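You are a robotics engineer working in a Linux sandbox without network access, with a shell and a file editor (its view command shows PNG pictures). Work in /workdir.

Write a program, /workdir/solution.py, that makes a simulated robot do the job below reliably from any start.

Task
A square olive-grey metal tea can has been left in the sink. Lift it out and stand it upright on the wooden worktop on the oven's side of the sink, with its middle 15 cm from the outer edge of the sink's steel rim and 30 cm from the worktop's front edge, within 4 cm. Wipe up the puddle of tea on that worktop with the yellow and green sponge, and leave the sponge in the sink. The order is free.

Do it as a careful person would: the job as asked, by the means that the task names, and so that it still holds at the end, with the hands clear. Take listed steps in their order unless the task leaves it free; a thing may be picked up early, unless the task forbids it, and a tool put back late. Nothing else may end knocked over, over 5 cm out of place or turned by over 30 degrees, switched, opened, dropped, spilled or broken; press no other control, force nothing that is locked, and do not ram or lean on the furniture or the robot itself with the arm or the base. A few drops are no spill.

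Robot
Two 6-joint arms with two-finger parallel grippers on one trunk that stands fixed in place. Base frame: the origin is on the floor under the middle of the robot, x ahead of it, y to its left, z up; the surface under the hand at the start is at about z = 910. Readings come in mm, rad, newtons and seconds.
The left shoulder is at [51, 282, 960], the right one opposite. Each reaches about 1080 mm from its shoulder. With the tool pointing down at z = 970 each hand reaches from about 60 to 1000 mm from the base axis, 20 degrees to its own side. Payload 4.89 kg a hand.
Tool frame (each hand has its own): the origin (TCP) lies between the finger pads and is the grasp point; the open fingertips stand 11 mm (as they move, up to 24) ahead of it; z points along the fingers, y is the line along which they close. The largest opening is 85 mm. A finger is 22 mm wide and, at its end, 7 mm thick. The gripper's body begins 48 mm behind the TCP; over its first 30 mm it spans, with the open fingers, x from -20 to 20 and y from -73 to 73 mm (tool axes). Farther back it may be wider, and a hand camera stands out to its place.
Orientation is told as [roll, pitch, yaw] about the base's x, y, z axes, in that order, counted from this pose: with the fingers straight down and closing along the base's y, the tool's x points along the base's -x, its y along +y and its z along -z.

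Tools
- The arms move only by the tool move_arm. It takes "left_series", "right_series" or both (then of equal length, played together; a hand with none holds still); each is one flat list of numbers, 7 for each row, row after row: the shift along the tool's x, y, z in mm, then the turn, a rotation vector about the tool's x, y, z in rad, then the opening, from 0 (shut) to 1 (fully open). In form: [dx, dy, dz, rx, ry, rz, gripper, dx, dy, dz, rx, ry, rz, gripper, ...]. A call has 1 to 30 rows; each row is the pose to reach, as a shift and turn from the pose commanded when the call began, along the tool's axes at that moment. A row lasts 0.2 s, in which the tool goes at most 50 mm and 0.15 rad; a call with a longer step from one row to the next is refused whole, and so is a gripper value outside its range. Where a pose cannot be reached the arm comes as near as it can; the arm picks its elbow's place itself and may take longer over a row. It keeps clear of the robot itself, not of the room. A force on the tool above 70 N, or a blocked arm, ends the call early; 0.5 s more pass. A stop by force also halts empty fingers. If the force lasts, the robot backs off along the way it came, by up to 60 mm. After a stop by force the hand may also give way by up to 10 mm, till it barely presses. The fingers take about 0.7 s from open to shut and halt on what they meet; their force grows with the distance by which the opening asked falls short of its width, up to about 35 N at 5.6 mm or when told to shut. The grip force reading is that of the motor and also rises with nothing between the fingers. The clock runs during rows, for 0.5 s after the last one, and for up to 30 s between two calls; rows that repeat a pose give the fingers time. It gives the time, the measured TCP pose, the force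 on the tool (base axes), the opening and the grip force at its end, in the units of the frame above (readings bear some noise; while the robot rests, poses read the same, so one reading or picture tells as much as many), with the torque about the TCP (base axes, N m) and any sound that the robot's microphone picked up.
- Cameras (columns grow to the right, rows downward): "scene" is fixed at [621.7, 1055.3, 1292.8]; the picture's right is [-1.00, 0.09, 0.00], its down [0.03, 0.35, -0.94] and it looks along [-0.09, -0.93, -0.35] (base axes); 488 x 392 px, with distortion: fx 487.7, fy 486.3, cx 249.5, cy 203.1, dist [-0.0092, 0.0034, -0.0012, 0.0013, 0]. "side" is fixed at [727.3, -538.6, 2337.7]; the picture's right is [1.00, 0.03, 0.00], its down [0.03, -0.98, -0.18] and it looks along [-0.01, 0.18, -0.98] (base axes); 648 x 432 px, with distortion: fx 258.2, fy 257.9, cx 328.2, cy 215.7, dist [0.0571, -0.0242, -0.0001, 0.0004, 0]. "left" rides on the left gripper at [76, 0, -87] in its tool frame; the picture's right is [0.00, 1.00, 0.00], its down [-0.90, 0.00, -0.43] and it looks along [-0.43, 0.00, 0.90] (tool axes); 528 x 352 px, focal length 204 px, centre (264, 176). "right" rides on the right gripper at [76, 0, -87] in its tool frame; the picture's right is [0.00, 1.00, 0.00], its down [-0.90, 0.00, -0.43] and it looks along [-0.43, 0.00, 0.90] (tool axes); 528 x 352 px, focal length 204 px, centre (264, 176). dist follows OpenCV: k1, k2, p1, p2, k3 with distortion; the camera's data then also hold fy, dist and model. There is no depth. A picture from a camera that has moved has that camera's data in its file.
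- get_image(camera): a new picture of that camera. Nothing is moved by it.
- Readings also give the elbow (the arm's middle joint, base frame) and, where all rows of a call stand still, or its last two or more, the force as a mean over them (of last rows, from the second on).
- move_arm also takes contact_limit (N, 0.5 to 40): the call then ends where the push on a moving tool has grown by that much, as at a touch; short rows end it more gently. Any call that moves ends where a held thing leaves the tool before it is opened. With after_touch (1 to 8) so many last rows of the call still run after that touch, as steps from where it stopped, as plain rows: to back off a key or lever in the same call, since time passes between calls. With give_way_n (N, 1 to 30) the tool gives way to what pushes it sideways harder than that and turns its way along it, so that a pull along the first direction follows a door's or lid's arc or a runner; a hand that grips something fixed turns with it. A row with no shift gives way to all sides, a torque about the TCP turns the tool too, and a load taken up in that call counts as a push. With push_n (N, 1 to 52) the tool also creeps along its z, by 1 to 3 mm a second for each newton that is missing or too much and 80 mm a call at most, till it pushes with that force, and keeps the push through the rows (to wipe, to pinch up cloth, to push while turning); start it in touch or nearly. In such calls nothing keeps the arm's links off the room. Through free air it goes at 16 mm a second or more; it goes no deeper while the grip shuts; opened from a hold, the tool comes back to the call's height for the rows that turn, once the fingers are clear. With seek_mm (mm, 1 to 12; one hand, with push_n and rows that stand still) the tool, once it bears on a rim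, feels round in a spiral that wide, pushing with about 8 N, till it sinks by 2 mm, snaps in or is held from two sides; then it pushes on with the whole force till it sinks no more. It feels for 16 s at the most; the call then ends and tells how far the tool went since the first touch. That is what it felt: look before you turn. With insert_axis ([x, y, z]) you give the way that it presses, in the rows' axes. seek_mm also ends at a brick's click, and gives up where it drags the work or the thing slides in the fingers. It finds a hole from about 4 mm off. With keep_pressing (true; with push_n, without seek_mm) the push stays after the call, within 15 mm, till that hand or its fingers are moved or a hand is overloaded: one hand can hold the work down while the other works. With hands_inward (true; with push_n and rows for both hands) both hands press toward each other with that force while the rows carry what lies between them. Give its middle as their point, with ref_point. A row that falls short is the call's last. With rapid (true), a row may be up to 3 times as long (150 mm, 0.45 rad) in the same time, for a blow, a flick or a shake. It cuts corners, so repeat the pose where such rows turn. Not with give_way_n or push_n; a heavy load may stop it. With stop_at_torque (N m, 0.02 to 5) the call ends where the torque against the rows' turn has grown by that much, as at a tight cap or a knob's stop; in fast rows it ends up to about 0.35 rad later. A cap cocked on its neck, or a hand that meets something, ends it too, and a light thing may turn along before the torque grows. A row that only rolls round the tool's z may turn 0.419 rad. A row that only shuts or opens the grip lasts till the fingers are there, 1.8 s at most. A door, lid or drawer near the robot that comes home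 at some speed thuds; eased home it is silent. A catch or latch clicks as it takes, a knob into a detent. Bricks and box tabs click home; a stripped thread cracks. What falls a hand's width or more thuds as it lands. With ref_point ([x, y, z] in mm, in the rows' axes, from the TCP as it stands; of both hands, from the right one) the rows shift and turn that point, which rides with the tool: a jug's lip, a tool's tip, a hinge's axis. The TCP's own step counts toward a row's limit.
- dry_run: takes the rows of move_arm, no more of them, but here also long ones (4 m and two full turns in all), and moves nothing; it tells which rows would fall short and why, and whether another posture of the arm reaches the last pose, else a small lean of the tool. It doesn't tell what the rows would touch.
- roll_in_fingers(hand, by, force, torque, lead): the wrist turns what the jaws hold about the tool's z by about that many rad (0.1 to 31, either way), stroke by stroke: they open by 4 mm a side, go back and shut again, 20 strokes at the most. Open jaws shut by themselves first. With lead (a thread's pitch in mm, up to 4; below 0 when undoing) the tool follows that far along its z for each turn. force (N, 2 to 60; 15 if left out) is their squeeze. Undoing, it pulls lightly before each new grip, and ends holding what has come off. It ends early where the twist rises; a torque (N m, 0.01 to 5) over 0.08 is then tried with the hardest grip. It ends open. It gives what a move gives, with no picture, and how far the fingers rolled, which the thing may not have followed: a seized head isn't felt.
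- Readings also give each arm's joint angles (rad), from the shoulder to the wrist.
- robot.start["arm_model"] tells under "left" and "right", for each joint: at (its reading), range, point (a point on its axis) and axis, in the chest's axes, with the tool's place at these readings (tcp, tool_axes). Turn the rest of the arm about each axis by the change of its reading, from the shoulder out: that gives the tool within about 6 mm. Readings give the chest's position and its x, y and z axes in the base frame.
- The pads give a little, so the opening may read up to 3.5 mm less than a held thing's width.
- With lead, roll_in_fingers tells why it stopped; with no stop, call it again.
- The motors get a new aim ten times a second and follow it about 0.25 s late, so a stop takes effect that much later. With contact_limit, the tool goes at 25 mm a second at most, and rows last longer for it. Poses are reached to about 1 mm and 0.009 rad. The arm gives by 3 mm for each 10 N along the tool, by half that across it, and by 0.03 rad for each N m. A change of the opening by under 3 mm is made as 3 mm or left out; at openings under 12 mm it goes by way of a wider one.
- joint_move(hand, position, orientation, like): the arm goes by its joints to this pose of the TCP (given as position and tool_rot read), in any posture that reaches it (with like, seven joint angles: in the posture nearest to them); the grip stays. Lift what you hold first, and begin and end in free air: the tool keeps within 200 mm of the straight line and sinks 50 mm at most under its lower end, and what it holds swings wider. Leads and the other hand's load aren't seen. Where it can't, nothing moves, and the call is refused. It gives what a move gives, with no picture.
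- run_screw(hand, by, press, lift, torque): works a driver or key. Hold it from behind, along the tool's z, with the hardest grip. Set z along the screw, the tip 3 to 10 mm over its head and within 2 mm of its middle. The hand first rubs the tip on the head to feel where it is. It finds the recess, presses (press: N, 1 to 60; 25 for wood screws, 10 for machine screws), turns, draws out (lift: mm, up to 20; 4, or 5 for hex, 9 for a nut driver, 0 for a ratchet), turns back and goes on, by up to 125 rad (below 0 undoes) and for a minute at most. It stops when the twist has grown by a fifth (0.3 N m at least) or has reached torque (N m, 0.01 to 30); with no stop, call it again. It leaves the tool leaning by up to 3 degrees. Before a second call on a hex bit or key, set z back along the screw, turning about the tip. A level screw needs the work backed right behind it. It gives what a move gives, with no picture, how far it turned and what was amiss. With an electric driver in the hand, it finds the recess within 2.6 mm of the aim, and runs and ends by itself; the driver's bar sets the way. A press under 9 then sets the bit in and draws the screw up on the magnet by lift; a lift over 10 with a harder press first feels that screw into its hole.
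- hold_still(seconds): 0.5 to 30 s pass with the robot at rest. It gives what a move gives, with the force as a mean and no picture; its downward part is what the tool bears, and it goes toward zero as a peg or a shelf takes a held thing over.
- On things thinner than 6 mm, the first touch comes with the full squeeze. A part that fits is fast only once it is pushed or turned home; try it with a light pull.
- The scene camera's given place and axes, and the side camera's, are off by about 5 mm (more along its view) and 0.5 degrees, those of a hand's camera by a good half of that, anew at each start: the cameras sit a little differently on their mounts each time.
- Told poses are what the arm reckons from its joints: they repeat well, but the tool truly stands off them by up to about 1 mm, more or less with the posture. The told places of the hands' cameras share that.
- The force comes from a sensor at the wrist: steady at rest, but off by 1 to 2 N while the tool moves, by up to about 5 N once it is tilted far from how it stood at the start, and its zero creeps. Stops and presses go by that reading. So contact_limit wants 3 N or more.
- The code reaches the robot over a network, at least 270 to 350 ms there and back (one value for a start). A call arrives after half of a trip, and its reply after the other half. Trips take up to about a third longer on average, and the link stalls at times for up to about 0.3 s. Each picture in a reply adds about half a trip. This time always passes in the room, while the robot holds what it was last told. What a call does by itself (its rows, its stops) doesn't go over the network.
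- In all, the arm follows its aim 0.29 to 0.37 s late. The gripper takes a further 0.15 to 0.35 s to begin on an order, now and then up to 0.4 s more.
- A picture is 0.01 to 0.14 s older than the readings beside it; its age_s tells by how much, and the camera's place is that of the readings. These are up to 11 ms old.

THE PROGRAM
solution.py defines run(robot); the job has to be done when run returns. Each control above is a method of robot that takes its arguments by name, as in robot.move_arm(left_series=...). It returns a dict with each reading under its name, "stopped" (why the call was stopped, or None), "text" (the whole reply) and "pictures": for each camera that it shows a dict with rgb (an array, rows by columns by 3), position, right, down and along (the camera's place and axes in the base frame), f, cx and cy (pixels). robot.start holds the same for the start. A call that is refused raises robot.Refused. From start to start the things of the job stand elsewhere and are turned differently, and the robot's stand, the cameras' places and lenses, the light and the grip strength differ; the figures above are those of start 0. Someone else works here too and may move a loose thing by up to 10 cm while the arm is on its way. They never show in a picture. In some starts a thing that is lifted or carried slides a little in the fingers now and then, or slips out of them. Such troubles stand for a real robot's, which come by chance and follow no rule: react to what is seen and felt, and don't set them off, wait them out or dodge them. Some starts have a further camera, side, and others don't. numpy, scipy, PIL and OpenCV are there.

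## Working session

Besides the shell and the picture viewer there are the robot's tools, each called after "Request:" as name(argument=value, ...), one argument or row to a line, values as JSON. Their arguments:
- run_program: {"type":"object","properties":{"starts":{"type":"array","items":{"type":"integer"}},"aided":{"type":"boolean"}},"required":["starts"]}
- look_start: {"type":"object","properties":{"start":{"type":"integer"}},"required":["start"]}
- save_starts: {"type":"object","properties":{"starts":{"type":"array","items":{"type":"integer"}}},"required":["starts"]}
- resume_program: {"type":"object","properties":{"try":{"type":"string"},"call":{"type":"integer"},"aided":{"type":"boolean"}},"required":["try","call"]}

Start 0 reads:
clock: 0.0
left_position: [497.8, 257.6, 1134.8]
left_tool_rot: [0.0, 0.0, 0.0]
left_ft_force: [0.0, 0.0, 0.0]
left_ft_torque: [0.0, 0.0, 0.0]
left_width: 85.2
left_grasp_force: 0.1
left_joint angles: [0.065, -0.105, 0.0, 1.691, 1.587, 1.571, 0.065]
left_elbow: [15.1, 416.2, 1382.9]
right_position: [521.3, -205.8, 1140.2]
right_tool_rot: [0.0, 0.0, 0.0]
right_ft_force: [0.0, 0.0, 0.0]
right_ft_torque: [0.0, 0.0, 0.0]
right_width: 85.2
right_grasp_force: 0.0
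right_joint angles: [0.168, -0.003, 0.0, 1.581, 1.578, 1.571, 0.168]
right_elbow: [57.1, -413.1, 1384.9]
chest position: [0.0, 0.1, 960.2]
chest axes: [[1.0, 0.0, 0.0], [0.0, 1.0, 0.0], [0.0, 0.0, 1.0]]
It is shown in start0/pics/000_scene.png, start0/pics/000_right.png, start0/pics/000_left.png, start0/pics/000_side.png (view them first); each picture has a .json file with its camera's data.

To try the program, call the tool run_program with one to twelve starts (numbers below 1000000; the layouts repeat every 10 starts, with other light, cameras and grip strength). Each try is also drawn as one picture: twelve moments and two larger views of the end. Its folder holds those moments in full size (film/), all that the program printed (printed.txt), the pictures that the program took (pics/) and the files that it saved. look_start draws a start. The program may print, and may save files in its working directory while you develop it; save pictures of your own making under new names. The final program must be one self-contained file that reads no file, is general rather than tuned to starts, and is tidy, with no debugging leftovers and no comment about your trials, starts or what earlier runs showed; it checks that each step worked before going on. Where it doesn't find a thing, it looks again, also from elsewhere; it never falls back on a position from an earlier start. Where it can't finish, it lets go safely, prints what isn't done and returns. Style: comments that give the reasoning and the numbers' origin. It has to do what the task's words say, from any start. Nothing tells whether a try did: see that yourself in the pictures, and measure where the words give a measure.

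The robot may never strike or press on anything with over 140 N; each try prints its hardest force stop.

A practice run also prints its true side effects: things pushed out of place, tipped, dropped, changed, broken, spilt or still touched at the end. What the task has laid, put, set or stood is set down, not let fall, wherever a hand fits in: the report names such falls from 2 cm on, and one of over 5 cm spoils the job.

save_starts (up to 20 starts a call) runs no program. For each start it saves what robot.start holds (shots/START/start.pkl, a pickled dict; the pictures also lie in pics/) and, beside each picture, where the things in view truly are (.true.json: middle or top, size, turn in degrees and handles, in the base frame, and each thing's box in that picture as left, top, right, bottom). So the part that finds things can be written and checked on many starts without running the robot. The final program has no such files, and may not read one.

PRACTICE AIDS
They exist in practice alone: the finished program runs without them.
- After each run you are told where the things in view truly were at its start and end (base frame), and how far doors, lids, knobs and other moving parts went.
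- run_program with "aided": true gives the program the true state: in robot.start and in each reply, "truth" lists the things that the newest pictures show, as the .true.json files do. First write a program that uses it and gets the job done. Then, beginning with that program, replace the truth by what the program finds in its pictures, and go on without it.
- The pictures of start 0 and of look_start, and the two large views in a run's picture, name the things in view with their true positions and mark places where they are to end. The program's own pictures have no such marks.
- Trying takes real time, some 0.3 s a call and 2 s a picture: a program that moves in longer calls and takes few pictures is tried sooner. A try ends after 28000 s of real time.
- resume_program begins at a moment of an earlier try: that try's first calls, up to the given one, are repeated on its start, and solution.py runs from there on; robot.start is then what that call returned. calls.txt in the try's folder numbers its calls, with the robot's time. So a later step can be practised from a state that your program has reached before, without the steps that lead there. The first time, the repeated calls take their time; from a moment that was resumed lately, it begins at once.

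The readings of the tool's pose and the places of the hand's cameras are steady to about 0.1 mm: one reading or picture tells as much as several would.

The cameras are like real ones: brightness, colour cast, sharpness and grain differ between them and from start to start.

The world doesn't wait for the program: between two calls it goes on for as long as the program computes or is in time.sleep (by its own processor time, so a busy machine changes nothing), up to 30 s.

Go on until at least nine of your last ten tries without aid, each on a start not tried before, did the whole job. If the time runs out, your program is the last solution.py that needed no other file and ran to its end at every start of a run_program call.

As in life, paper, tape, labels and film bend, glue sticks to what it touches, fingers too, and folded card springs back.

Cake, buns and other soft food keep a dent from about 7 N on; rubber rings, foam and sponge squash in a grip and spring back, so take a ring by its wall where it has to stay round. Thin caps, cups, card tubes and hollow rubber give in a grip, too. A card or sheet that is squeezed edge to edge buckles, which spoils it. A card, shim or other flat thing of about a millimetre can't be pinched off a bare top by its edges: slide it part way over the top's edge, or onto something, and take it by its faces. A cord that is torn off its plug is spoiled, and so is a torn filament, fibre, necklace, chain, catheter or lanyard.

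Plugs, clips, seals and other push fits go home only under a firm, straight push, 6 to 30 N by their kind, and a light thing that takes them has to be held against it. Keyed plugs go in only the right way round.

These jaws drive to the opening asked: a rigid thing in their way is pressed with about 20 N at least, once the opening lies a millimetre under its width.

```bash
cd /workdir; ls -laR . | head -50; cat start0/pics/*.json; nproc; free -g; python3 -V
```

```text
.:
total 16
drwxr-xr-x  4 agent agent 4096 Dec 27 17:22 .
drwxr-xr-x 22 root  root  4096 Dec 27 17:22 ..
drwxr-xr-x  2 agent agent 4096 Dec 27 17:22 pics
drwxr-xr-x  3 agent agent 4096 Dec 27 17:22 start0

./pics:
total 8
drwxr-xr-x 2 agent agent 4096 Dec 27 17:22 .
drwxr-xr-x 4 agent agent 4096 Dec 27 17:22 ..

./start0:
total 12
drwxr-xr-x 3 agent agent 4096 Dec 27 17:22 .
drwxr-xr-x 4 agent agent 4096 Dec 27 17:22 ..
drwxr-xr-x 2 agent agent 4096 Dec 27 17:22 pics

./start0/pics:
total 1068
drwxr-xr-x 2 agent agent   4096 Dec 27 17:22 .
drwxr-xr-x 3 agent agent   4096 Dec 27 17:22 ..
-rw-r--r-- 1 agent agent    193 Jan  1  1970 000_left.json
-rw-r--r-- 1 agent agent 219594 Jan  1  1970 000_left.png
-rw-r--r-- 1 agent agent    195 Jan  1  1970 000_right.json
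-rw-r--r-- 1 agent agent 267249 Jan  1  1970 000_right.png
-rw-r--r-- 1 agent agent    274 Jan  1  1970 000_scene.json
-rw-r--r-- 1 agent agent 252236 Jan  1  1970 000_scene.png
-rw-r--r-- 1 agent agent    274 Jan  1  1970 000_side.json
-rw-r--r-- 1 agent agent 320601 Jan  1  1970 000_side.png
{"position": [422.6, 257.5, 1221.5], "right": [0.0002, 1.0, -0.0001], "down": [0.9024, -0.0001, 0.431], "along": [0.431, -0.0003, -0.9024], "f": 204.4, "cx": 264.0, "cy": 176.0, "age_s": 0.023}{"position": [445.3, -205.4, 1226.2], "right": [0.0006, 1.0, 0.0001], "down": [0.9023, -0.0005, 0.4311], "along": [0.4311, -0.0001, -0.9023], "f": 204.4, "cx": 264.0, "cy": 176.0, "age_s": 0.022}{"position": [621.7, 1055.3, 1292.8], "right": [-0.9958, 0.0918, 0.0], "down": [0.0318, 0.3452, -0.938], "along": [-0.0861, -0.934, -0.3467], "f": 487.7, "cx": 249.5, "cy": 203.1, "fy": 486.3, "dist": [-0.0092, 0.0034, -0.0012, 0.0013, 0], "model": "radial", "age_s": 0.122}{"position": [727.3, -538.6, 2337.7], "right": [0.9996, 0.0288, 0.0], "down": [0.0283, -0.9839, -0.1762], "along": [-0.0051, 0.1761, -0.9844], "f": 258.2, "cx": 328.2, "cy": 215.7, "fy": 257.9, "dist": [0.0571, -0.0242, -0.0001, 0.0004, 0], "model": "radial", "age_s": 0.06}2
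               total        used        free      shared  buff/cache   available
Mem:               3           0           3           0           0           3
Swap:              0           0           0
Python 3.13.15
```

View /workdir/start0/pics/000_scene.png

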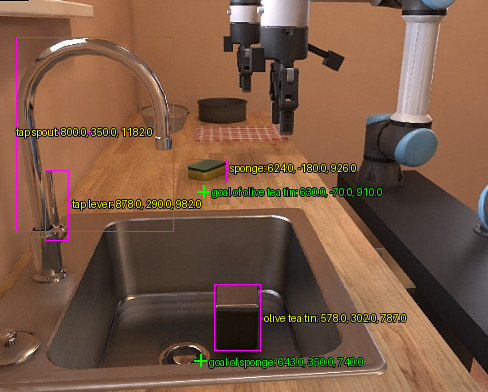

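View /workdir/start0/pics/000_right.png

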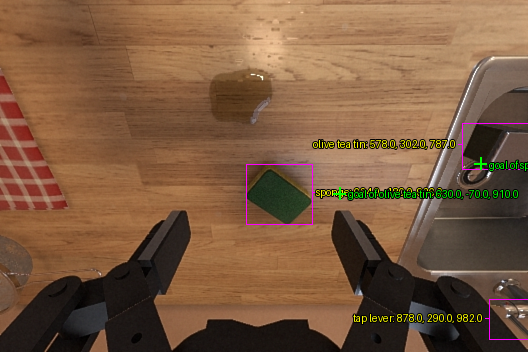

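View /workdir/start0/pics/000_left.png

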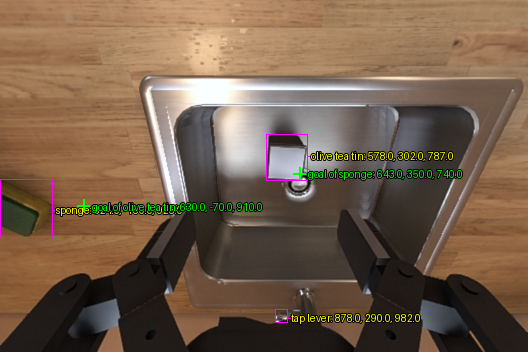

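View /workdir/start0/pics/000_side.png

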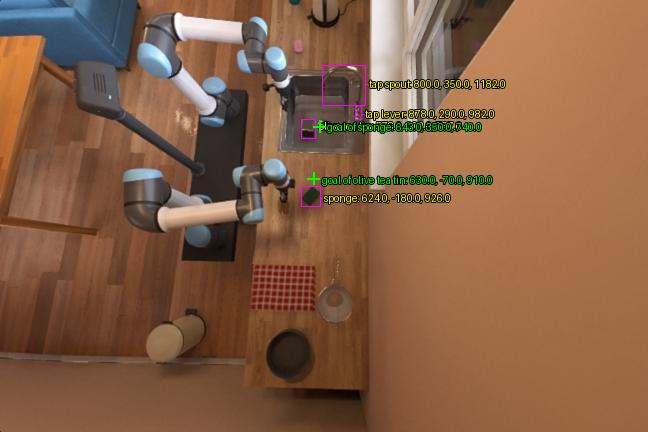

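Request:
save_starts(
  starts=[0,1,2,3,4,5,6,7,8,9,10,11,12,13,14,15,16,17,18,19],
)

```text
shots/0: start.pkl, pics/000_scene.true.json, pics/000_right.true.json, pics/000_left.true.json, pics/000_side.true.json
shots/1: start.pkl, pics/000_scene.true.json, pics/000_right.true.json, pics/000_left.true.json, pics/000_side.true.json
shots/2: start.pkl, pics/000_scene.true.json, pics/000_right.true.json, pics/000_left.true.json, pics/000_side.true.json
shots/3: start.pkl, pics/000_scene.true.json, pics/000_right.true.json, pics/000_left.true.json, pics/000_side.true.json
shots/4: start.pkl, pics/000_scene.true.json, pics/000_right.true.json, pics/000_left.true.json, pics/000_side.true.json
shots/5: start.pkl, pics/000_scene.true.json, pics/000_right.true.json, pics/000_left.true.json, pics/000_side.true.json
shots/6: start.pkl, pics/000_scene.true.json, pics/000_right.true.json, pics/000_left.true.json, pics/000_side.true.json
shots/7: start.pkl, pics/000_scene.true.json, pics/000_right.true.json, pics/000_left.true.json, pics/000_side.true.json
shots/8: start.pkl, pics/000_scene.true.json, pics/000_right.true.json, pics/000_left.true.json, pics/000_side.true.json
shots/9: start.pkl, pics/000_scene.true.json, pics/000_right.true.json, pics/000_left.true.json, pics/000_side.true.json
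shots/10: start.pkl, pics/000_scene.true.json, pics/000_right.true.json, pics/000_left.true.json, pics/000_side.true.json
shots/11: start.pkl, pics/000_scene.true.json, pics/000_right.true.json, pics/000_left.true.json, pics/000_side.true.json
shots/12: start.pkl, pics/000_scene.true.json, pics/000_right.true.json, pics/000_left.true.json, pics/000_side.true.json
shots/13: start.pkl, pics/000_scene.true.json, pics/000_right.true.json, pics/000_left.true.json, pics/000_side.true.json
shots/14: start.pkl, pics/000_scene.true.json, pics/000_right.true.json, pics/000_left.true.json, pics/000_side.true.json
shots/15: start.pkl, pics/000_scene.true.json, pics/000_right.true.json, pics/000_left.true.json, pics/000_side.true.json
shots/16: start.pkl, pics/000_scene.true.json, pics/000_right.true.json, pics/000_left.true.json, pics/000_side.true.json
shots/17: start.pkl, pics/000_scene.true.json, pics/000_right.true.json, pics/000_left.true.json, pics/000_side.true.json
shots/18: start.pkl, pics/000_scene.true.json, pics/000_right.true.json, pics/000_left.true.json, pics/000_side.true.json
shots/19: start.pkl, pics/000_scene.true.json, pics/000_right.true.json, pics/000_left.true.json, pics/000_side.true.json
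```

```bash
cd /workdir; ls -R shots/0 shots/1; for f in shots/0/pics/*.true.json; do echo $f; cat $f; echo; done; python3 -c "
import pickle
s=pickle.load(open('shots/0/start.pkl','rb'))
for k,v in s.items():
    if k=='pictures':
        for c,p in v.items(): print(c,{a:(b if a!='rgb' else b.shape) for a,b in p.items()})
    else: print(k,repr(v))
"; pip list 2>/dev/null
```

```text
shots/0:
pics
start.pkl

shots/0/pics:
000_left.json
000_left.png
000_left.true.json
000_right.json
000_right.png
000_right.true.json
000_scene.json
000_scene.png
000_scene.true.json
000_side.json
000_side.png
000_side.true.json

shots/1:
pics
start.pkl

shots/1/pics:
000_left.json
000_left.png
000_left.true.json
000_right.json
000_right.png
000_right.true.json
000_scene.json
000_scene.png
000_scene.true.json
000_side.json
000_side.png
000_side.true.json
shots/0/pics/000_left.true.json
{"time_s": 0.0, "things": [{"name": "olive tea tin", "centre": [578.0, 302.0, 787.0], "size": [78.0, 78.0, 95.0], "yaw": 177.0, "tilt": 0, "foot_top_z": [740.0, 835.0], "box": [266, 134, 307, 180]}, {"name": "right kitchen unit worktop", "top": [638.0, -547.0, 910.0], "size": [1197.0, 596.0], "yaw": -90.0}, {"name": "sponge", "centre": [624.0, -180.0, 926.0], "corners": [[573.0, -197.0, 913.0], [620.0, -234.0, 913.0], [675.0, -164.0, 927.0], [628.0, -126.0, 913.0]], "top_z": 942.0, "box": [0, 179, 52, 237]}, {"name": "sink bowl inside", "top": [643.0, 350.0, 740.0], "size": [436.0, 346.0], "yaw": -90.0}, {"name": "tap spout", "centre": [800.0, 350.0, 1182.0], "handles": [[688.0, 350.0, 1146.0]], "moves": "turns", "axis": [0.0, 0.0, 1.0], "pivot": [878.0, 350.0, 1002.0], "now": 0.0, "shut_open": [0.0, 60.0]}, {"name": "tap lever", "centre": [878.0, 290.0, 982.0], "handles": [[878.0, 285.0, 1048.0]], "moves":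 "turns", "axis": [0.0, -1.0, 0.0], "pivot": [878.0, 304.0, 962.0], "now": -0.0, "shut_open": [0.0, 40.0], "box": [275, 309, 287, 322]}]}
shots/0/pics/000_right.true.json
{"time_s": 0.0, "things": [{"name": "olive tea tin", "centre": [578.0, 302.0, 787.0], "size": [78.0, 78.0, 95.0], "yaw": 177.0, "tilt": 0, "foot_top_z": [740.0, 835.0], "box": [462, 123, 528, 169]}, {"name": "right kitchen unit worktop", "top": [638.0, -547.0, 910.0], "size": [1197.0, 596.0], "yaw": -90.0}, {"name": "sponge", "centre": [624.0, -180.0, 926.0], "corners": [[573.0, -197.0, 913.0], [620.0, -234.0, 913.0], [675.0, -164.0, 927.0], [628.0, -126.0, 913.0]], "top_z": 942.0, "box": [246, 164, 312, 224]}, {"name": "sink bowl inside", "top": [643.0, 350.0, 740.0], "size": [436.0, 346.0], "yaw": -90.0}, {"name": "tap spout", "centre": [800.0, 350.0, 1182.0], "handles": [[688.0, 350.0, 1146.0]], "moves": "turns", "axis": [0.0, 0.0, 1.0], "pivot": [878.0, 350.0, 1002.0], "now": 0.0, "shut_open": [0.0, 60.0]}, {"name": "tap lever", "centre": [878.0, 290.0, 982.0], "handles": [[878.0, 285.0, 1048.0]], "moves": "turns", "axis": [0.0, -1.0, 0.0], "pivot": [878.0, 304.0, 962.0], "now": -0.0, "shut_open": [0.0, 40.0], "box": [489, 299, 528, 339]}]}
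shots/0/pics/000_scene.true.json
{"time_s": 0.0, "things": [{"name": "olive tea tin", "centre": [578.0, 302.0, 787.0], "size": [78.0, 78.0, 95.0], "yaw": 177.0, "tilt": 0, "foot_top_z": [740.0, 835.0], "box": [214, 284, 260, 350]}, {"name": "right kitchen unit worktop", "top": [638.0, -547.0, 910.0], "size": [1197.0, 596.0], "yaw": -90.0}, {"name": "sponge", "centre": [624.0, -180.0, 926.0], "corners": [[573.0, -197.0, 913.0], [620.0, -234.0, 913.0], [675.0, -164.0, 927.0], [628.0, -126.0, 913.0]], "top_z": 942.0, "box": [187, 159, 226, 181]}, {"name": "sink bowl inside", "top": [643.0, 350.0, 740.0], "size": [436.0, 346.0], "yaw": -90.0}, {"name": "tap spout", "centre": [800.0, 350.0, 1182.0], "handles": [[688.0, 350.0, 1146.0]], "moves": "turns", "axis": [0.0, 0.0, 1.0], "pivot": [878.0, 350.0, 1002.0], "now": 0.0, "shut_open": [0.0, 60.0], "box": [16, 37, 173, 231]}, {"name": "tap lever", "centre": [878.0, 290.0, 982.0], "handles": [[878.0, 285.0, 1048.0]], "moves": "turns", "axis": [0.0, -1.0, 0.0], "pivot": [878.0, 304.0, 962.0], "now": -0.0, "shut_open": [0.0, 40.0], "box": [45, 170, 68, 240]}]}
shots/0/pics/000_side.true.json
{"time_s": 0.0, "things": [{"name": "olive tea tin", "centre": [578.0, 302.0, 787.0], "size": [78.0, 78.0, 95.0], "yaw": 177.0, "tilt": 0, "foot_top_z": [740.0, 835.0], "box": [301, 119, 315, 138]}, {"name": "right kitchen unit worktop", "top": [638.0, -547.0, 910.0], "size": [1197.0, 596.0], "yaw": -90.0}, {"name": "sponge", "centre": [624.0, -180.0, 926.0], "corners": [[573.0, -197.0, 913.0], [620.0, -234.0, 913.0], [675.0, -164.0, 927.0], [628.0, -126.0, 913.0]], "top_z": 942.0, "box": [301, 186, 320, 206]}, {"name": "sink bowl inside", "top": [643.0, 350.0, 740.0], "size": [436.0, 346.0], "yaw": -90.0}, {"name": "tap spout", "centre": [800.0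, 350.0, 1182.0], "handles": [[688.0, 350.0, 1146.0]], "moves": "turns", "axis": [0.0, 0.0, 1.0], "pivot": [878.0, 350.0, 1002.0], "now": 0.0, "shut_open": [0.0, 60.0], "box": [322, 65, 365, 105]}, {"name": "tap lever", "centre": [878.0, 290.0, 982.0], "handles": [[878.0, 285.0, 1048.0]], "moves": "turns", "axis": [0.0, -1.0, 0.0], "pivot": [878.0, 304.0, 962.0], "now": -0.0, "shut_open": [0.0, 40.0], "box": [355, 105, 361, 119]}]}
stopped None
text 'clock: 0.0\nleft_position: [497.8, 257.6, 1134.8]\nleft_tool_rot: [0.0, 0.0, 0.0]\nleft_ft_force: [0.0, 0.0, 0.0]\nleft_ft_torque: [0.0, 0.0, 0.0]\nleft_width: 85.2\nleft_grasp_force: 0.1\nleft_joint angles: [0.065, -0.105, 0.0, 1.691, 1.587, 1.571, 0.065]\nleft_elbow: [15.1, 416.2, 1382.9]\nright_position: [521.3, -205.8, 1140.2]\nright_tool_rot: [0.0, 0.0, 0.0]\nright_ft_force: [0.0, 0.0, 0.0]\nright_ft_torque: [0.0, 0.0, 0.0]\nright_width: 85.2\nright_grasp_force: 0.0\nright_joint angles: [0.168, -0.003, 0.0, 1.581, 1.578, 1.571, 0.168]\nright_elbow: [57.1, -413.1, 1384.9]\nchest position: [0.0, 0.1, 960.2]\nchest axes: [[1.0, 0.0, 0.0], [0.0, 1.0, 0.0], [0.0, 0.0, 1.0]]'
clock 0.0
left_position [497.8, 257.6, 1134.8]
left_tool_rot [0.0, 0.0, 0.0]
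left_ft_force [0.0, 0.0, 0.0]
left_ft_torque [0.0, 0.0, 0.0]
left_width 85.2
left_grasp_force 0.1
left_joint angles [0.065, -0.105, 0.0, 1.691, 1.587, 1.571, 0.065]
left_elbow [15.1, 416.2, 1382.9]
right_position [521.3, -205.8, 1140.2]
right_tool_rot [0.0, 0.0, 0.0]
right_ft_force [0.0, 0.0, 0.0]
right_ft_torque [0.0, 0.0, 0.0]
right_width 85.2
right_grasp_force 0.0
right_joint angles [0.168, -0.003, 0.0, 1.581, 1.578, 1.571, 0.168]
right_elbow [57.1, -413.1, 1384.9]
chest position [0.0, 0.1, 960.2]
chest axes [[1.0, 0.0, 0.0], [0.0, 1.0, 0.0], [0.0, 0.0, 1.0]]
scene {'position': array([ 621.7, 1055.3, 1292.8]), 'right': array([-0.9958,  0.0918,  0.    ]), 'down': array([ 0.0318,  0.3452, -0.938 ]), 'along': array([-0.0861, -0.934 , -0.3467]), 'f': 487.7, 'cx': 249.5, 'cy': 203.1, 'fy': 486.3, 'dist': array([-0.0092,  0.0034, -0.0012,  0.0013,  0.    ]), 'model': 'radial', 'age_s': 0.122, 'rgb': (392, 488, 3)}
right {'position': array([ 445.3, -205.4, 1226.2]), 'right': array([6.e-04, 1.e+00, 1.e-04]), 'down': array([ 9.023e-01, -5.000e-04,  4.311e-01]), 'along': array([ 4.311e-01, -1.000e-04, -9.023e-01]), 'f': 204.4, 'cx': 264.0, 'cy': 176.0, 'age_s': 0.022, 'rgb': (352, 528, 3)}
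left {'position': array([ 422.6,  257.5, 1221.5]), 'right': array([ 2.e-04,  1.e+00, -1.e-04]), 'down': array([ 9.024e-01, -1.000e-04,  4.310e-01]), 'along': array([ 4.310e-01, -3.000e-04, -9.024e-01]), 'f': 204.4, 'cx': 264.0, 'cy': 176.0, 'age_s': 0.023, 'rgb': (352, 528, 3)}
side {'position': array([ 727.3, -538.6, 2337.7]), 'right': array([0.9996, 0.0288, 0.    ]), 'down': array([ 0.0283, -0.9839, -0.1762]), 'along': array([-0.0051,  0.1761, -0.9844]), 'f': 258.2, 'cx': 328.2, 'cy': 215.7, 'fy': 257.9, 'dist': array([ 0.0571, -0.0242, -0.0001,  0.0004,  0.    ]), 'model': 'radial', 'age_s': 0.06, 'rgb': (432, 648, 3)}
arm_model {'left': {'at': [0.06405, -0.10542, 0.0, 1.69105, 1.58581, 1.57062, 0.06423], 'range': [[-2.96706, 2.96706], [-1.65806, 1.95477], [0.0, 0.0], [0.03491, 2.86234], [-1.15192, 4.76475], [-2.96706, 2.96706], [-3.05433, 3.05433]], 'point': [[60.0, 420.0, 0.0], [51.2, 282.3, 0.0], [51.2, 282.3, 0.0], [14.9, 415.9, 422.6], [406.0, 390.8, 416.8], [397.9, 264.0, 416.8], [497.7, 257.6, 316.9]], 'axis': [[0.0, 0.0, -1.0], [0.064, 0.9979, 0.0], [0.0, 0.0, 0.0], [0.064, 0.9979, 0.0], [-0.064, -0.9979, 0.0], [0.9979, -0.064, 0.0002], [-0.0002, 0.0002, 1.0]], 'slides': [False, False, False, False, False, False, False], 'tcp': [497.8, 257.6, 174.8], 'tool_axes': [[-1.0, -0.0001, -0.0002], [-0.0001, 1.0, -0.0002], [0.0002, -0.0002, -1.0]]}, 'right': {'at': [0.16755, -0.00349, 0.0, 1.58144, 1.57813, 1.57062, 0.16755], 'range': [[-2.96706, 2.96706], [-1.65806, 1.95477], [0.0, 0.0], [0.03491, 2.86234], [-1.15192, 4.76475], [-2.96706, 2.96706], [-3.05433, 3.05433]], 'point': [[60.0, -420.0, 0.0], [37.0, -283.9, 0.0], [37.0, -283.9, 0.0], [57.4, -413.3, 425.0], [443.9, -348.0, 422.2], [422.7, -222.7, 422.2], [521.3, -206.0, 322.2]], 'axis': [[0.0, 0.0, 1.0], [-0.1668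, 0.986, 0.0], [0.0, 0.0, 0.0], [-0.1668, 0.986, 0.0], [0.1668, -0.986, 0.0], [-0.986, -0.1668, -0.0002], [0.0002, 0.0002, -1.0]], 'slides': [False, False, False, False, False, False, False], 'tcp': [521.3, -206.0, 180.2], 'tool_axes': [[-1.0, 0.0, -0.0002], [0.0, 1.0, 0.0002], [0.0002, 0.0002, -1.0]]}}
```

```bash
cd /workdir; mkdir -p dev; cat > dev/summ.py <<'E'
import pickle,json,glob,sys
for i in map(int,sys.argv[1:]):
    s=pickle.load(open(f'shots/{i}/start.pkl','rb'))
    T={}
    for f in glob.glob(f'shots/{i}/pics/*.true.json'):
        for t in json.load(open(f))['things']: T[t['name']]=t
    print('==',i,s['left_position'],s['right_position'],s['left_tool_rot'],s['chest position'],list(s['pictures']) if 'pictures' in s else [k for k in s if isinstance(s[k],dict)], )
    for n,t in T.items():
        print('   ',n,{k:v for k,v in t.items() if k in('centre','size','yaw','tilt','top','corners','top_z','foot_top_z','handles','now')})
E
python3 dev/summ.py 0 1 2 3 4 5 6 7 8 9 10 11 12; python3 -c "
import pickle
s=pickle.load(open('shots/0/start.pkl','rb'));print(s.keys())"
```

```text
== 0 [497.8, 257.6, 1134.8] [521.3, -205.8, 1140.2] [0.0, 0.0, 0.0] [0.0, 0.1, 960.2] ['scene', 'right', 'left', 'side']
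    olive tea tin {'centre': [578.0, 302.0, 787.0], 'size': [78.0, 78.0, 95.0], 'yaw': 177.0, 'tilt': 0, 'foot_top_z': [740.0, 835.0]}
    right kitchen unit worktop {'top': [638.0, -547.0, 910.0], 'size': [1197.0, 596.0], 'yaw': -90.0}
    sponge {'centre': [624.0, -180.0, 926.0], 'corners': [[573.0, -197.0, 913.0], [620.0, -234.0, 913.0], [675.0, -164.0, 927.0], [628.0, -126.0, 913.0]], 'top_z': 942.0}
    sink bowl inside {'top': [643.0, 350.0, 740.0], 'size': [436.0, 346.0], 'yaw': -90.0}
    tap spout {'centre': [800.0, 350.0, 1182.0], 'handles': [[688.0, 350.0, 1146.0]], 'now': 0.0}
    tap lever {'centre': [878.0, 290.0, 982.0], 'handles': [[878.0, 285.0, 1048.0]], 'now': -0.0}
== 1 [523.0, 201.1, 1152.5] [609.1, -322.2, 1131.9] [0.0, 0.002, 0.002] [0.0, 0.3, 959.8] ['scene', 'right', 'left', 'side']
    olive tea tin {'centre': [636.0, 400.0, 787.0], 'size': [78.0, 78.0, 95.0], 'yaw': 111.0, 'tilt': 0, 'foot_top_z': [740.0, 835.0]}
    right kitchen unit worktop {'top': [688.0, -547.0, 910.0], 'size': [1197.0, 596.0], 'yaw': -90.0}
    sponge {'centre': [660.0, -503.0, 926.0], 'corners': [[607.0, -512.0, 913.0], [689.0, -548.0, 913.0], [713.0, -494.0, 913.0], [632.0, -457.0, 939.0]], 'top_z': 942.0}
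    sink bowl inside {'top': [693.0, 350.0, 740.0], 'size': [436.0, 346.0], 'yaw': -90.0}
    tap spout {'centre': [850.0, 350.0, 1182.0], 'handles': [[738.0, 350.0, 1146.0]], 'now': 0.0}
    tea towel {'centre': [550.0, -681.0, 913.0], 'corners': [[385.0, -564.0, 911.0], [386.0, -792.0, 912.0], [717.0, -795.0, 911.0], [712.0, -564.0, 911.0]], 'top_z': 926.0}
    oven mode dial {'centre': [365.0, -145.0, 806.0], 'handles': [[362.0, -145.0, 806.0]], 'now': 0.0}
    tap lever {'centre': [928.0, 291.0, 982.0], 'handles': [[928.0, 285.0, 1048.0]], 'now': -0.0}
== 2 [505.1, 243.3, 1161.7] [537.6, -156.5, 1172.6] [0.0, 0.0, 0.0] [-0.0, 0.0, 960.2] ['scene', 'right', 'left', 'side']
    olive tea tin {'centre': [606.0, 409.0, 787.0], 'size': [78.0, 78.0, 95.0], 'yaw': 140.0, 'tilt': 0, 'foot_top_z': [740.0, 835.0]}
    right kitchen unit worktop {'top': [688.0, -547.0, 910.0], 'size': [1197.0, 596.0], 'yaw': -90.0}
    sponge {'centre': [757.0, -268.0, 926.0], 'corners': [[707.0, -248.0, 913.0], [720.0, -307.0, 913.0], [807.0, -288.0, 927.0], [794.0, -229.0, 913.0]], 'top_z': 942.0}
    sink bowl inside {'top': [693.0, 350.0, 740.0], 'size': [436.0, 346.0], 'yaw': -90.0}
    tap spout {'centre': [850.0, 350.0, 1182.0], 'handles': [[738.0, 350.0, 1146.0]], 'now': 0.0}
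    oven mode dial {'centre': [365.0, -145.0, 806.0], 'handles': [[362.0, -145.0, 806.0]], 'now': 0.0}
== 3 [507.4, 238.3, 1227.6] [527.6, -187.6, 1131.0] [0.0, 0.0, 0.0] [0.1, 0.0, 959.9] ['scene', 'right', 'left', 'side']
    olive tea tin {'centre': [632.0, 286.0, 787.0], 'size': [78.0, 78.0, 95.0], 'yaw': 116.0, 'tilt': 0, 'foot_top_z': [740.0, 835.0]}
    right kitchen unit worktop {'top': [688.0, -447.0, 910.0], 'size': [1197.0, 596.0], 'yaw': -90.0}
    sponge {'centre': [617.0, -351.0, 926.0], 'corners': [[564.0, -359.0, 927.0], [604.0, -403.0, 913.0], [670.0, -343.0, 913.0], [630.0, -299.0, 913.0]], 'top_z': 942.0}
    sink bowl inside {'top': [693.0, 450.0, 740.0], 'size': [436.0, 346.0], 'yaw': -90.0}
    oven mode dial {'centre': [365.0, -45.0, 806.0], 'handles': [[362.0, -45.0, 806.0]], 'now': 0.0}
    tap spout {'centre': [850.0, 450.0, 1182.0], 'handles': [[738.0, 450.0, 1146.0]], 'now': 0.0}
    oven temperature dial {'centre': [365.0, -385.0, 806.0], 'handles': [[362.0, -385.0, 806.0]], 'now': 0.0}
== 4 [498.2, 256.5, 1150.5] [530.5, -180.6, 1173.9] [0.0, 0.0, 0.0] [0.0, 0.0, 959.9] ['scene', 'right', 'left', 'side']
    olive tea tin {'centre': [669.0, 419.0, 787.0], 'size': [78.0, 78.0, 95.0], 'yaw': 26.0, 'tilt': 0, 'foot_top_z': [740.0, 835.0]}
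    right kitchen unit worktop {'top': [688.0, -497.0, 910.0], 'size': [1197.0, 596.0], 'yaw': -90.0}
    sponge {'centre': [444.0, -363.0, 926.0], 'corners': [[399.0, -333.0, 913.0], [433.0, -416.0, 913.0], [489.0, -393.0, 913.0], [455.0, -310.0, 927.0]], 'top_z': 942.0}
    sink bowl inside {'top': [693.0, 400.0, 740.0], 'size': [436.0, 346.0], 'yaw': -90.0}
    tap spout {'centre': [850.0, 400.0, 1182.0], 'handles': [[738.0, 400.0, 1146.0]], 'now': 0.0}
    oven mode dial {'centre': [365.0, -95.0, 806.0], 'handles': [[362.0, -95.0, 806.0]], 'now': 0.0}
== 5 [595.5, 263.8, 1127.4] [437.0, -186.6, 1228.3] [0.0, 0.0, 0.0] [0.0, 0.1, 959.9] ['scene', 'right', 'left', 'side']
    olive tea tin {'centre': [612.0, 251.0, 787.0], 'size': [78.0, 78.0, 95.0], 'yaw': 105.0, 'tilt': 0, 'foot_top_z': [740.0, 835.0]}
    right kitchen unit worktop {'top': [688.0, -497.0, 910.0], 'size': [1197.0, 596.0], 'yaw': -90.0}
    sponge {'centre': [800.0, -153.0, 926.0], 'corners': [[754.0, -125.0, 913.0], [792.0, -206.0, 913.0], [846.0, -181.0, 913.0], [808.0, -100.0, 927.0]], 'top_z': 942.0}
    sink bowl inside {'top': [693.0, 400.0, 740.0], 'size': [436.0, 346.0], 'yaw': -90.0}
    tap spout {'centre': [850.0, 400.0, 1182.0], 'handles': [[738.0, 400.0, 1146.0]], 'now': 0.0}
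    tap lever {'centre': [928.0, 340.0, 982.0], 'handles': [[928.0, 335.0, 1048.0]], 'now': -0.0}
    oven mode dial {'centre': [365.0, -95.0, 806.0], 'handles': [[362.0, -95.0, 806.0]], 'now': 0.0}
== 6 [555.3, 233.1, 1123.5] [522.2, -203.6, 1192.3] [-0.002, 0.0, 0.003] [-0.0, -0.0, 959.9] ['scene', 'right', 'left', 'side']
    olive tea tin {'centre': [844.0, 227.0, 787.0], 'size': [78.0, 78.0, 95.0], 'yaw': 47.0, 'tilt': 0, 'foot_top_z': [740.0, 835.0]}
    right kitchen unit worktop {'top': [738.0, -547.0, 910.0], 'size': [1197.0, 596.0], 'yaw': -90.0}
    sponge {'centre': [816.0, -351.0, 926.0], 'corners': [[762.0, -352.0, 913.0], [838.0, -400.0, 913.0], [870.0, -350.0, 913.0], [794.0, -302.0, 927.0]], 'top_z': 942.0}
    sink bowl inside {'top': [743.0, 350.0, 740.0], 'size': [436.0, 346.0], 'yaw': -90.0}
    tap spout {'centre': [900.0, 350.0, 1182.0], 'handles': [[788.0, 350.0, 1146.0]], 'now': 0.0}
    oven mode dial {'centre': [415.0, -145.0, 806.0], 'handles': [[412.0, -145.0, 806.0]], 'now': 0.0}
== 7 [464.1, 96.1, 1200.3] [526.3, -318.5, 1119.8] [0.002, -0.002, 0.0] [0.0, -0.0, 960.1] ['scene', 'right', 'left', 'side']
    olive tea tin {'centre': [685.0, 298.0, 787.0], 'size': [78.0, 78.0, 95.0], 'yaw': -74.0, 'tilt': 0, 'foot_top_z': [740.0, 835.0]}
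    right kitchen unit worktop {'top': [638.0, -597.0, 910.0], 'size': [1197.0, 596.0], 'yaw': -90.0}
    sponge {'centre': [593.0, -551.0, 926.0], 'corners': [[558.0, -510.0, 913.0], [569.0, -599.0, 913.0], [628.0, -592.0, 913.0], [618.0, -503.0, 927.0]], 'top_z': 942.0}
    sink bowl inside {'top': [643.0, 300.0, 740.0], 'size': [436.0, 346.0], 'yaw': -90.0}
    tap spout {'centre': [800.0, 300.0, 1182.0], 'handles': [[688.0, 300.0, 1146.0]], 'now': 0.0}
    oven mode dial {'centre': [315.0, -195.0, 806.0], 'handles': [[312.0, -195.0, 806.0]], 'now': 0.0}
== 8 [475.0, -3.4, 1145.4] [521.7, -579.5, 1186.7] [0.0, -0.002, 0.002] [0.1, 0.1, 960.1] ['scene', 'right', 'left', 'side']
    olive tea tin {'centre': [616.0, -238.0, 787.0], 'size': [78.0, 78.0, 95.0], 'yaw': 11.0, 'tilt': 0, 'foot_top_z': [740.0, 835.0]}
    right kitchen unit worktop {'top': [738.0, -1197.0, 910.0], 'size': [1197.0, 596.0], 'yaw': -90.0}
    sponge {'centre': [731.0, -1050.0, 926.0], 'corners': [[678.0, -1059.0, 913.0], [760.0, -1095.0, 939.0], [785.0, -1041.0, 913.0], [703.0, -1004.0, 913.0]], 'top_z': 942.0}
    sink bowl inside {'top': [743.0, -300.0, 740.0], 'size': [436.0, 346.0], 'yaw': -90.0}
    bar of soap {'centre': [610.0, 110.0, 925.0], 'size': [87.0, 57.0, 30.0], 'yaw': 100.0, 'tilt': 0, 'foot_top_z': [910.0, 940.0]}
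    kettle switch {'centre': [673.0, 293.0, 948.0], 'handles': [[669.0, 290.0, 952.0]], 'now': 0.0}
    oven mode dial {'centre': [415.0, -795.0, 806.0], 'handles': [[413.0, -795.0, 806.0]], 'now': 0.0}
== 9 [447.5, 156.4, 1223.6] [475.2, -296.9, 1157.2] [-0.002, 0.0, 0.002] [0.1, 0.1, 960.0] ['scene', 'right', 'left', 'side']
    olive tea tin {'centre': [862.0, 268.0, 787.0], 'size': [78.0, 78.0, 95.0], 'yaw': -40.0, 'tilt': 0, 'foot_top_z': [740.0, 835.0]}
    right kitchen unit worktop {'top': [738.0, -597.0, 910.0], 'size': [1197.0, 596.0], 'yaw': -90.0}
    sponge {'centre': [589.0, -426.0, 926.0], 'corners': [[550.0, -464.0, 939.0], [609.0, -476.0, 913.0], [628.0, -388.0, 913.0], [569.0, -376.0, 913.0]], 'top_z': 942.0}
    sink bowl inside {'top': [743.0, 300.0, 740.0], 'size': [436.0, 346.0], 'yaw': -90.0}
    oven mode dial {'centre': [415.0, -195.0, 806.0], 'handles': [[412.0, -195.0, 806.0]], 'now': 0.0}
    oven temperature dial {'centre': [415.0, -535.0, 806.0], 'handles': [[412.0, -535.0, 806.0]], 'now': 0.0}
== 10 [612.2, 298.9, 1156.7] [506.2, -240.4, 1211.3] [0.0, 0.0, 0.0] [-0.1, 0.1, 960.2] ['scene', 'right', 'left', 'side']
    olive tea tin {'centre': [578.0, 302.0, 787.0], 'size': [78.0, 78.0, 95.0], 'yaw': 177.0, 'tilt': 0, 'foot_top_z': [740.0, 835.0]}
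    right kitchen unit worktop {'top': [638.0, -547.0, 910.0], 'size': [1197.0, 596.0], 'yaw': -90.0}
    sponge {'centre': [624.0, -180.0, 926.0], 'corners': [[573.0, -197.0, 913.0], [620.0, -234.0, 913.0], [675.0, -164.0, 927.0], [628.0, -126.0, 913.0]], 'top_z': 942.0}
    sink bowl inside {'top': [643.0, 350.0, 740.0], 'size': [436.0, 346.0], 'yaw': -90.0}
    tap spout {'centre': [800.0, 350.0, 1182.0], 'handles': [[688.0, 350.0, 1146.0]], 'now': 0.0}
    tap lever {'centre': [878.0, 290.0, 982.0], 'handles': [[878.0, 285.0, 1048.0]], 'now': -0.0}
    plug {'centre': [872.0, 540.0, 926.0], 'size': [68.0, 68.0, 27.0], 'yaw': -90.0, 'tilt': 0, 'foot_top_z': [912.0, 939.0], 'handles': [[872.0, 540.0, 935.0]]}
== 11 [440.5, 175.7, 1223.2] [498.5, -256.7, 1155.0] [0.0, -0.002, 0.0] [-0.1, -0.1, 960.1] ['scene', 'right', 'left', 'side']
    olive tea tin {'centre': [636.0, 400.0, 787.0], 'size': [78.0, 78.0, 95.0], 'yaw': 111.0, 'tilt': 0, 'foot_top_z': [740.0, 835.0]}
    right kitchen unit worktop {'top': [688.0, -547.0, 910.0], 'size': [1197.0, 596.0], 'yaw': -90.0}
    sponge {'centre': [660.0, -503.0, 926.0], 'corners': [[607.0, -512.0, 913.0], [689.0, -549.0, 913.0], [713.0, -494.0, 913.0], [631.0, -457.0, 939.0]], 'top_z': 942.0}
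    sink bowl inside {'top': [693.0, 350.0, 740.0], 'size': [436.0, 346.0], 'yaw': -90.0}
    oven mode dial {'centre': [365.0, -145.0, 806.0], 'handles': [[362.0, -145.0, 806.0]], 'now': 0.0}
    oven temperature dial {'centre': [365.0, -485.0, 806.0], 'handles': [[362.0, -485.0, 806.0]], 'now': 0.0}
    tap spout {'centre': [850.0, 350.0, 1182.0], 'handles': [[738.0, 350.0, 1146.0]], 'now': 0.0}
== 12 [513.1, 225.6, 1167.4] [452.7, -140.8, 1190.8] [0.0, 0.0, 0.0] [-0.1, 0.0, 960.0] ['scene', 'right', 'left', 'side']
    olive tea tin {'centre': [606.0, 409.0, 787.0], 'size': [78.0, 78.0, 95.0], 'yaw': 140.0, 'tilt': 0, 'foot_top_z': [740.0, 835.0]}
    right kitchen unit worktop {'top': [688.0, -547.0, 910.0], 'size': [1197.0, 596.0], 'yaw': -90.0}
    sponge {'centre': [757.0, -268.0, 926.0], 'corners': [[707.0, -248.0, 913.0], [720.0, -307.0, 913.0], [807.0, -288.0, 927.0], [794.0, -229.0, 913.0]], 'top_z': 942.0}
    sink bowl inside {'top': [693.0, 350.0, 740.0], 'size': [436.0, 346.0], 'yaw': -90.0}
    tap spout {'centre': [850.0, 350.0, 1182.0], 'handles': [[738.0, 350.0, 1146.0]], 'now': 0.0}
    oven mode dial {'centre': [365.0, -145.0, 806.0], 'handles': [[362.0, -145.0, 806.0]], 'now': 0.0}
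dict_keys(['stopped', 'text', 'clock', 'left_position', 'left_tool_rot', 'left_ft_force', 'left_ft_torque', 'left_width', 'left_grasp_force', 'left_joint angles', 'left_elbow', 'right_position', 'right_tool_rot', 'right_ft_force', 'right_ft_torque', 'right_width', 'right_grasp_force', 'right_joint angles', 'right_elbow', 'chest position', 'chest axes', 'pictures', 'arm_model'])
```

```bash
cd /workdir; cat > dev/mont.py <<'E'
import pickle,sys,cv2,numpy as np
def mont(ids,name):
    rows=[]
    for i in ids:
        s=pickle.load(open(f'shots/{i}/start.pkl','rb'))
        r=[]
        for c in ('scene','side','right','left'):
            if c in s['pictures']:
                im=s['pictures'][c]['rgb']
                im=cv2.resize(im,(500,350),interpolation=cv2.INTER_AREA)
            else: im=np.zeros((350,500,3),np.uint8)
            im=im.copy();cv2.putText(im,f'{i} {c}',(5,20),0,.6,(255,255,0),2)
            r.append(im)
        rows.append(np.hstack(r))
    cv2.imwrite(name,np.vstack(rows)[...,::-1])
mont([0,1,2,3],'dev/m0.png');mont([4,5,6],'dev/m1.png');mont([7,8,9],'dev/m2.png');mont([10,11,12,13,14],'dev/m3.png');mont([15,16,17,18,19],'dev/m4.png')
E
python3 dev/mont.py
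```

```text
(no output)
```

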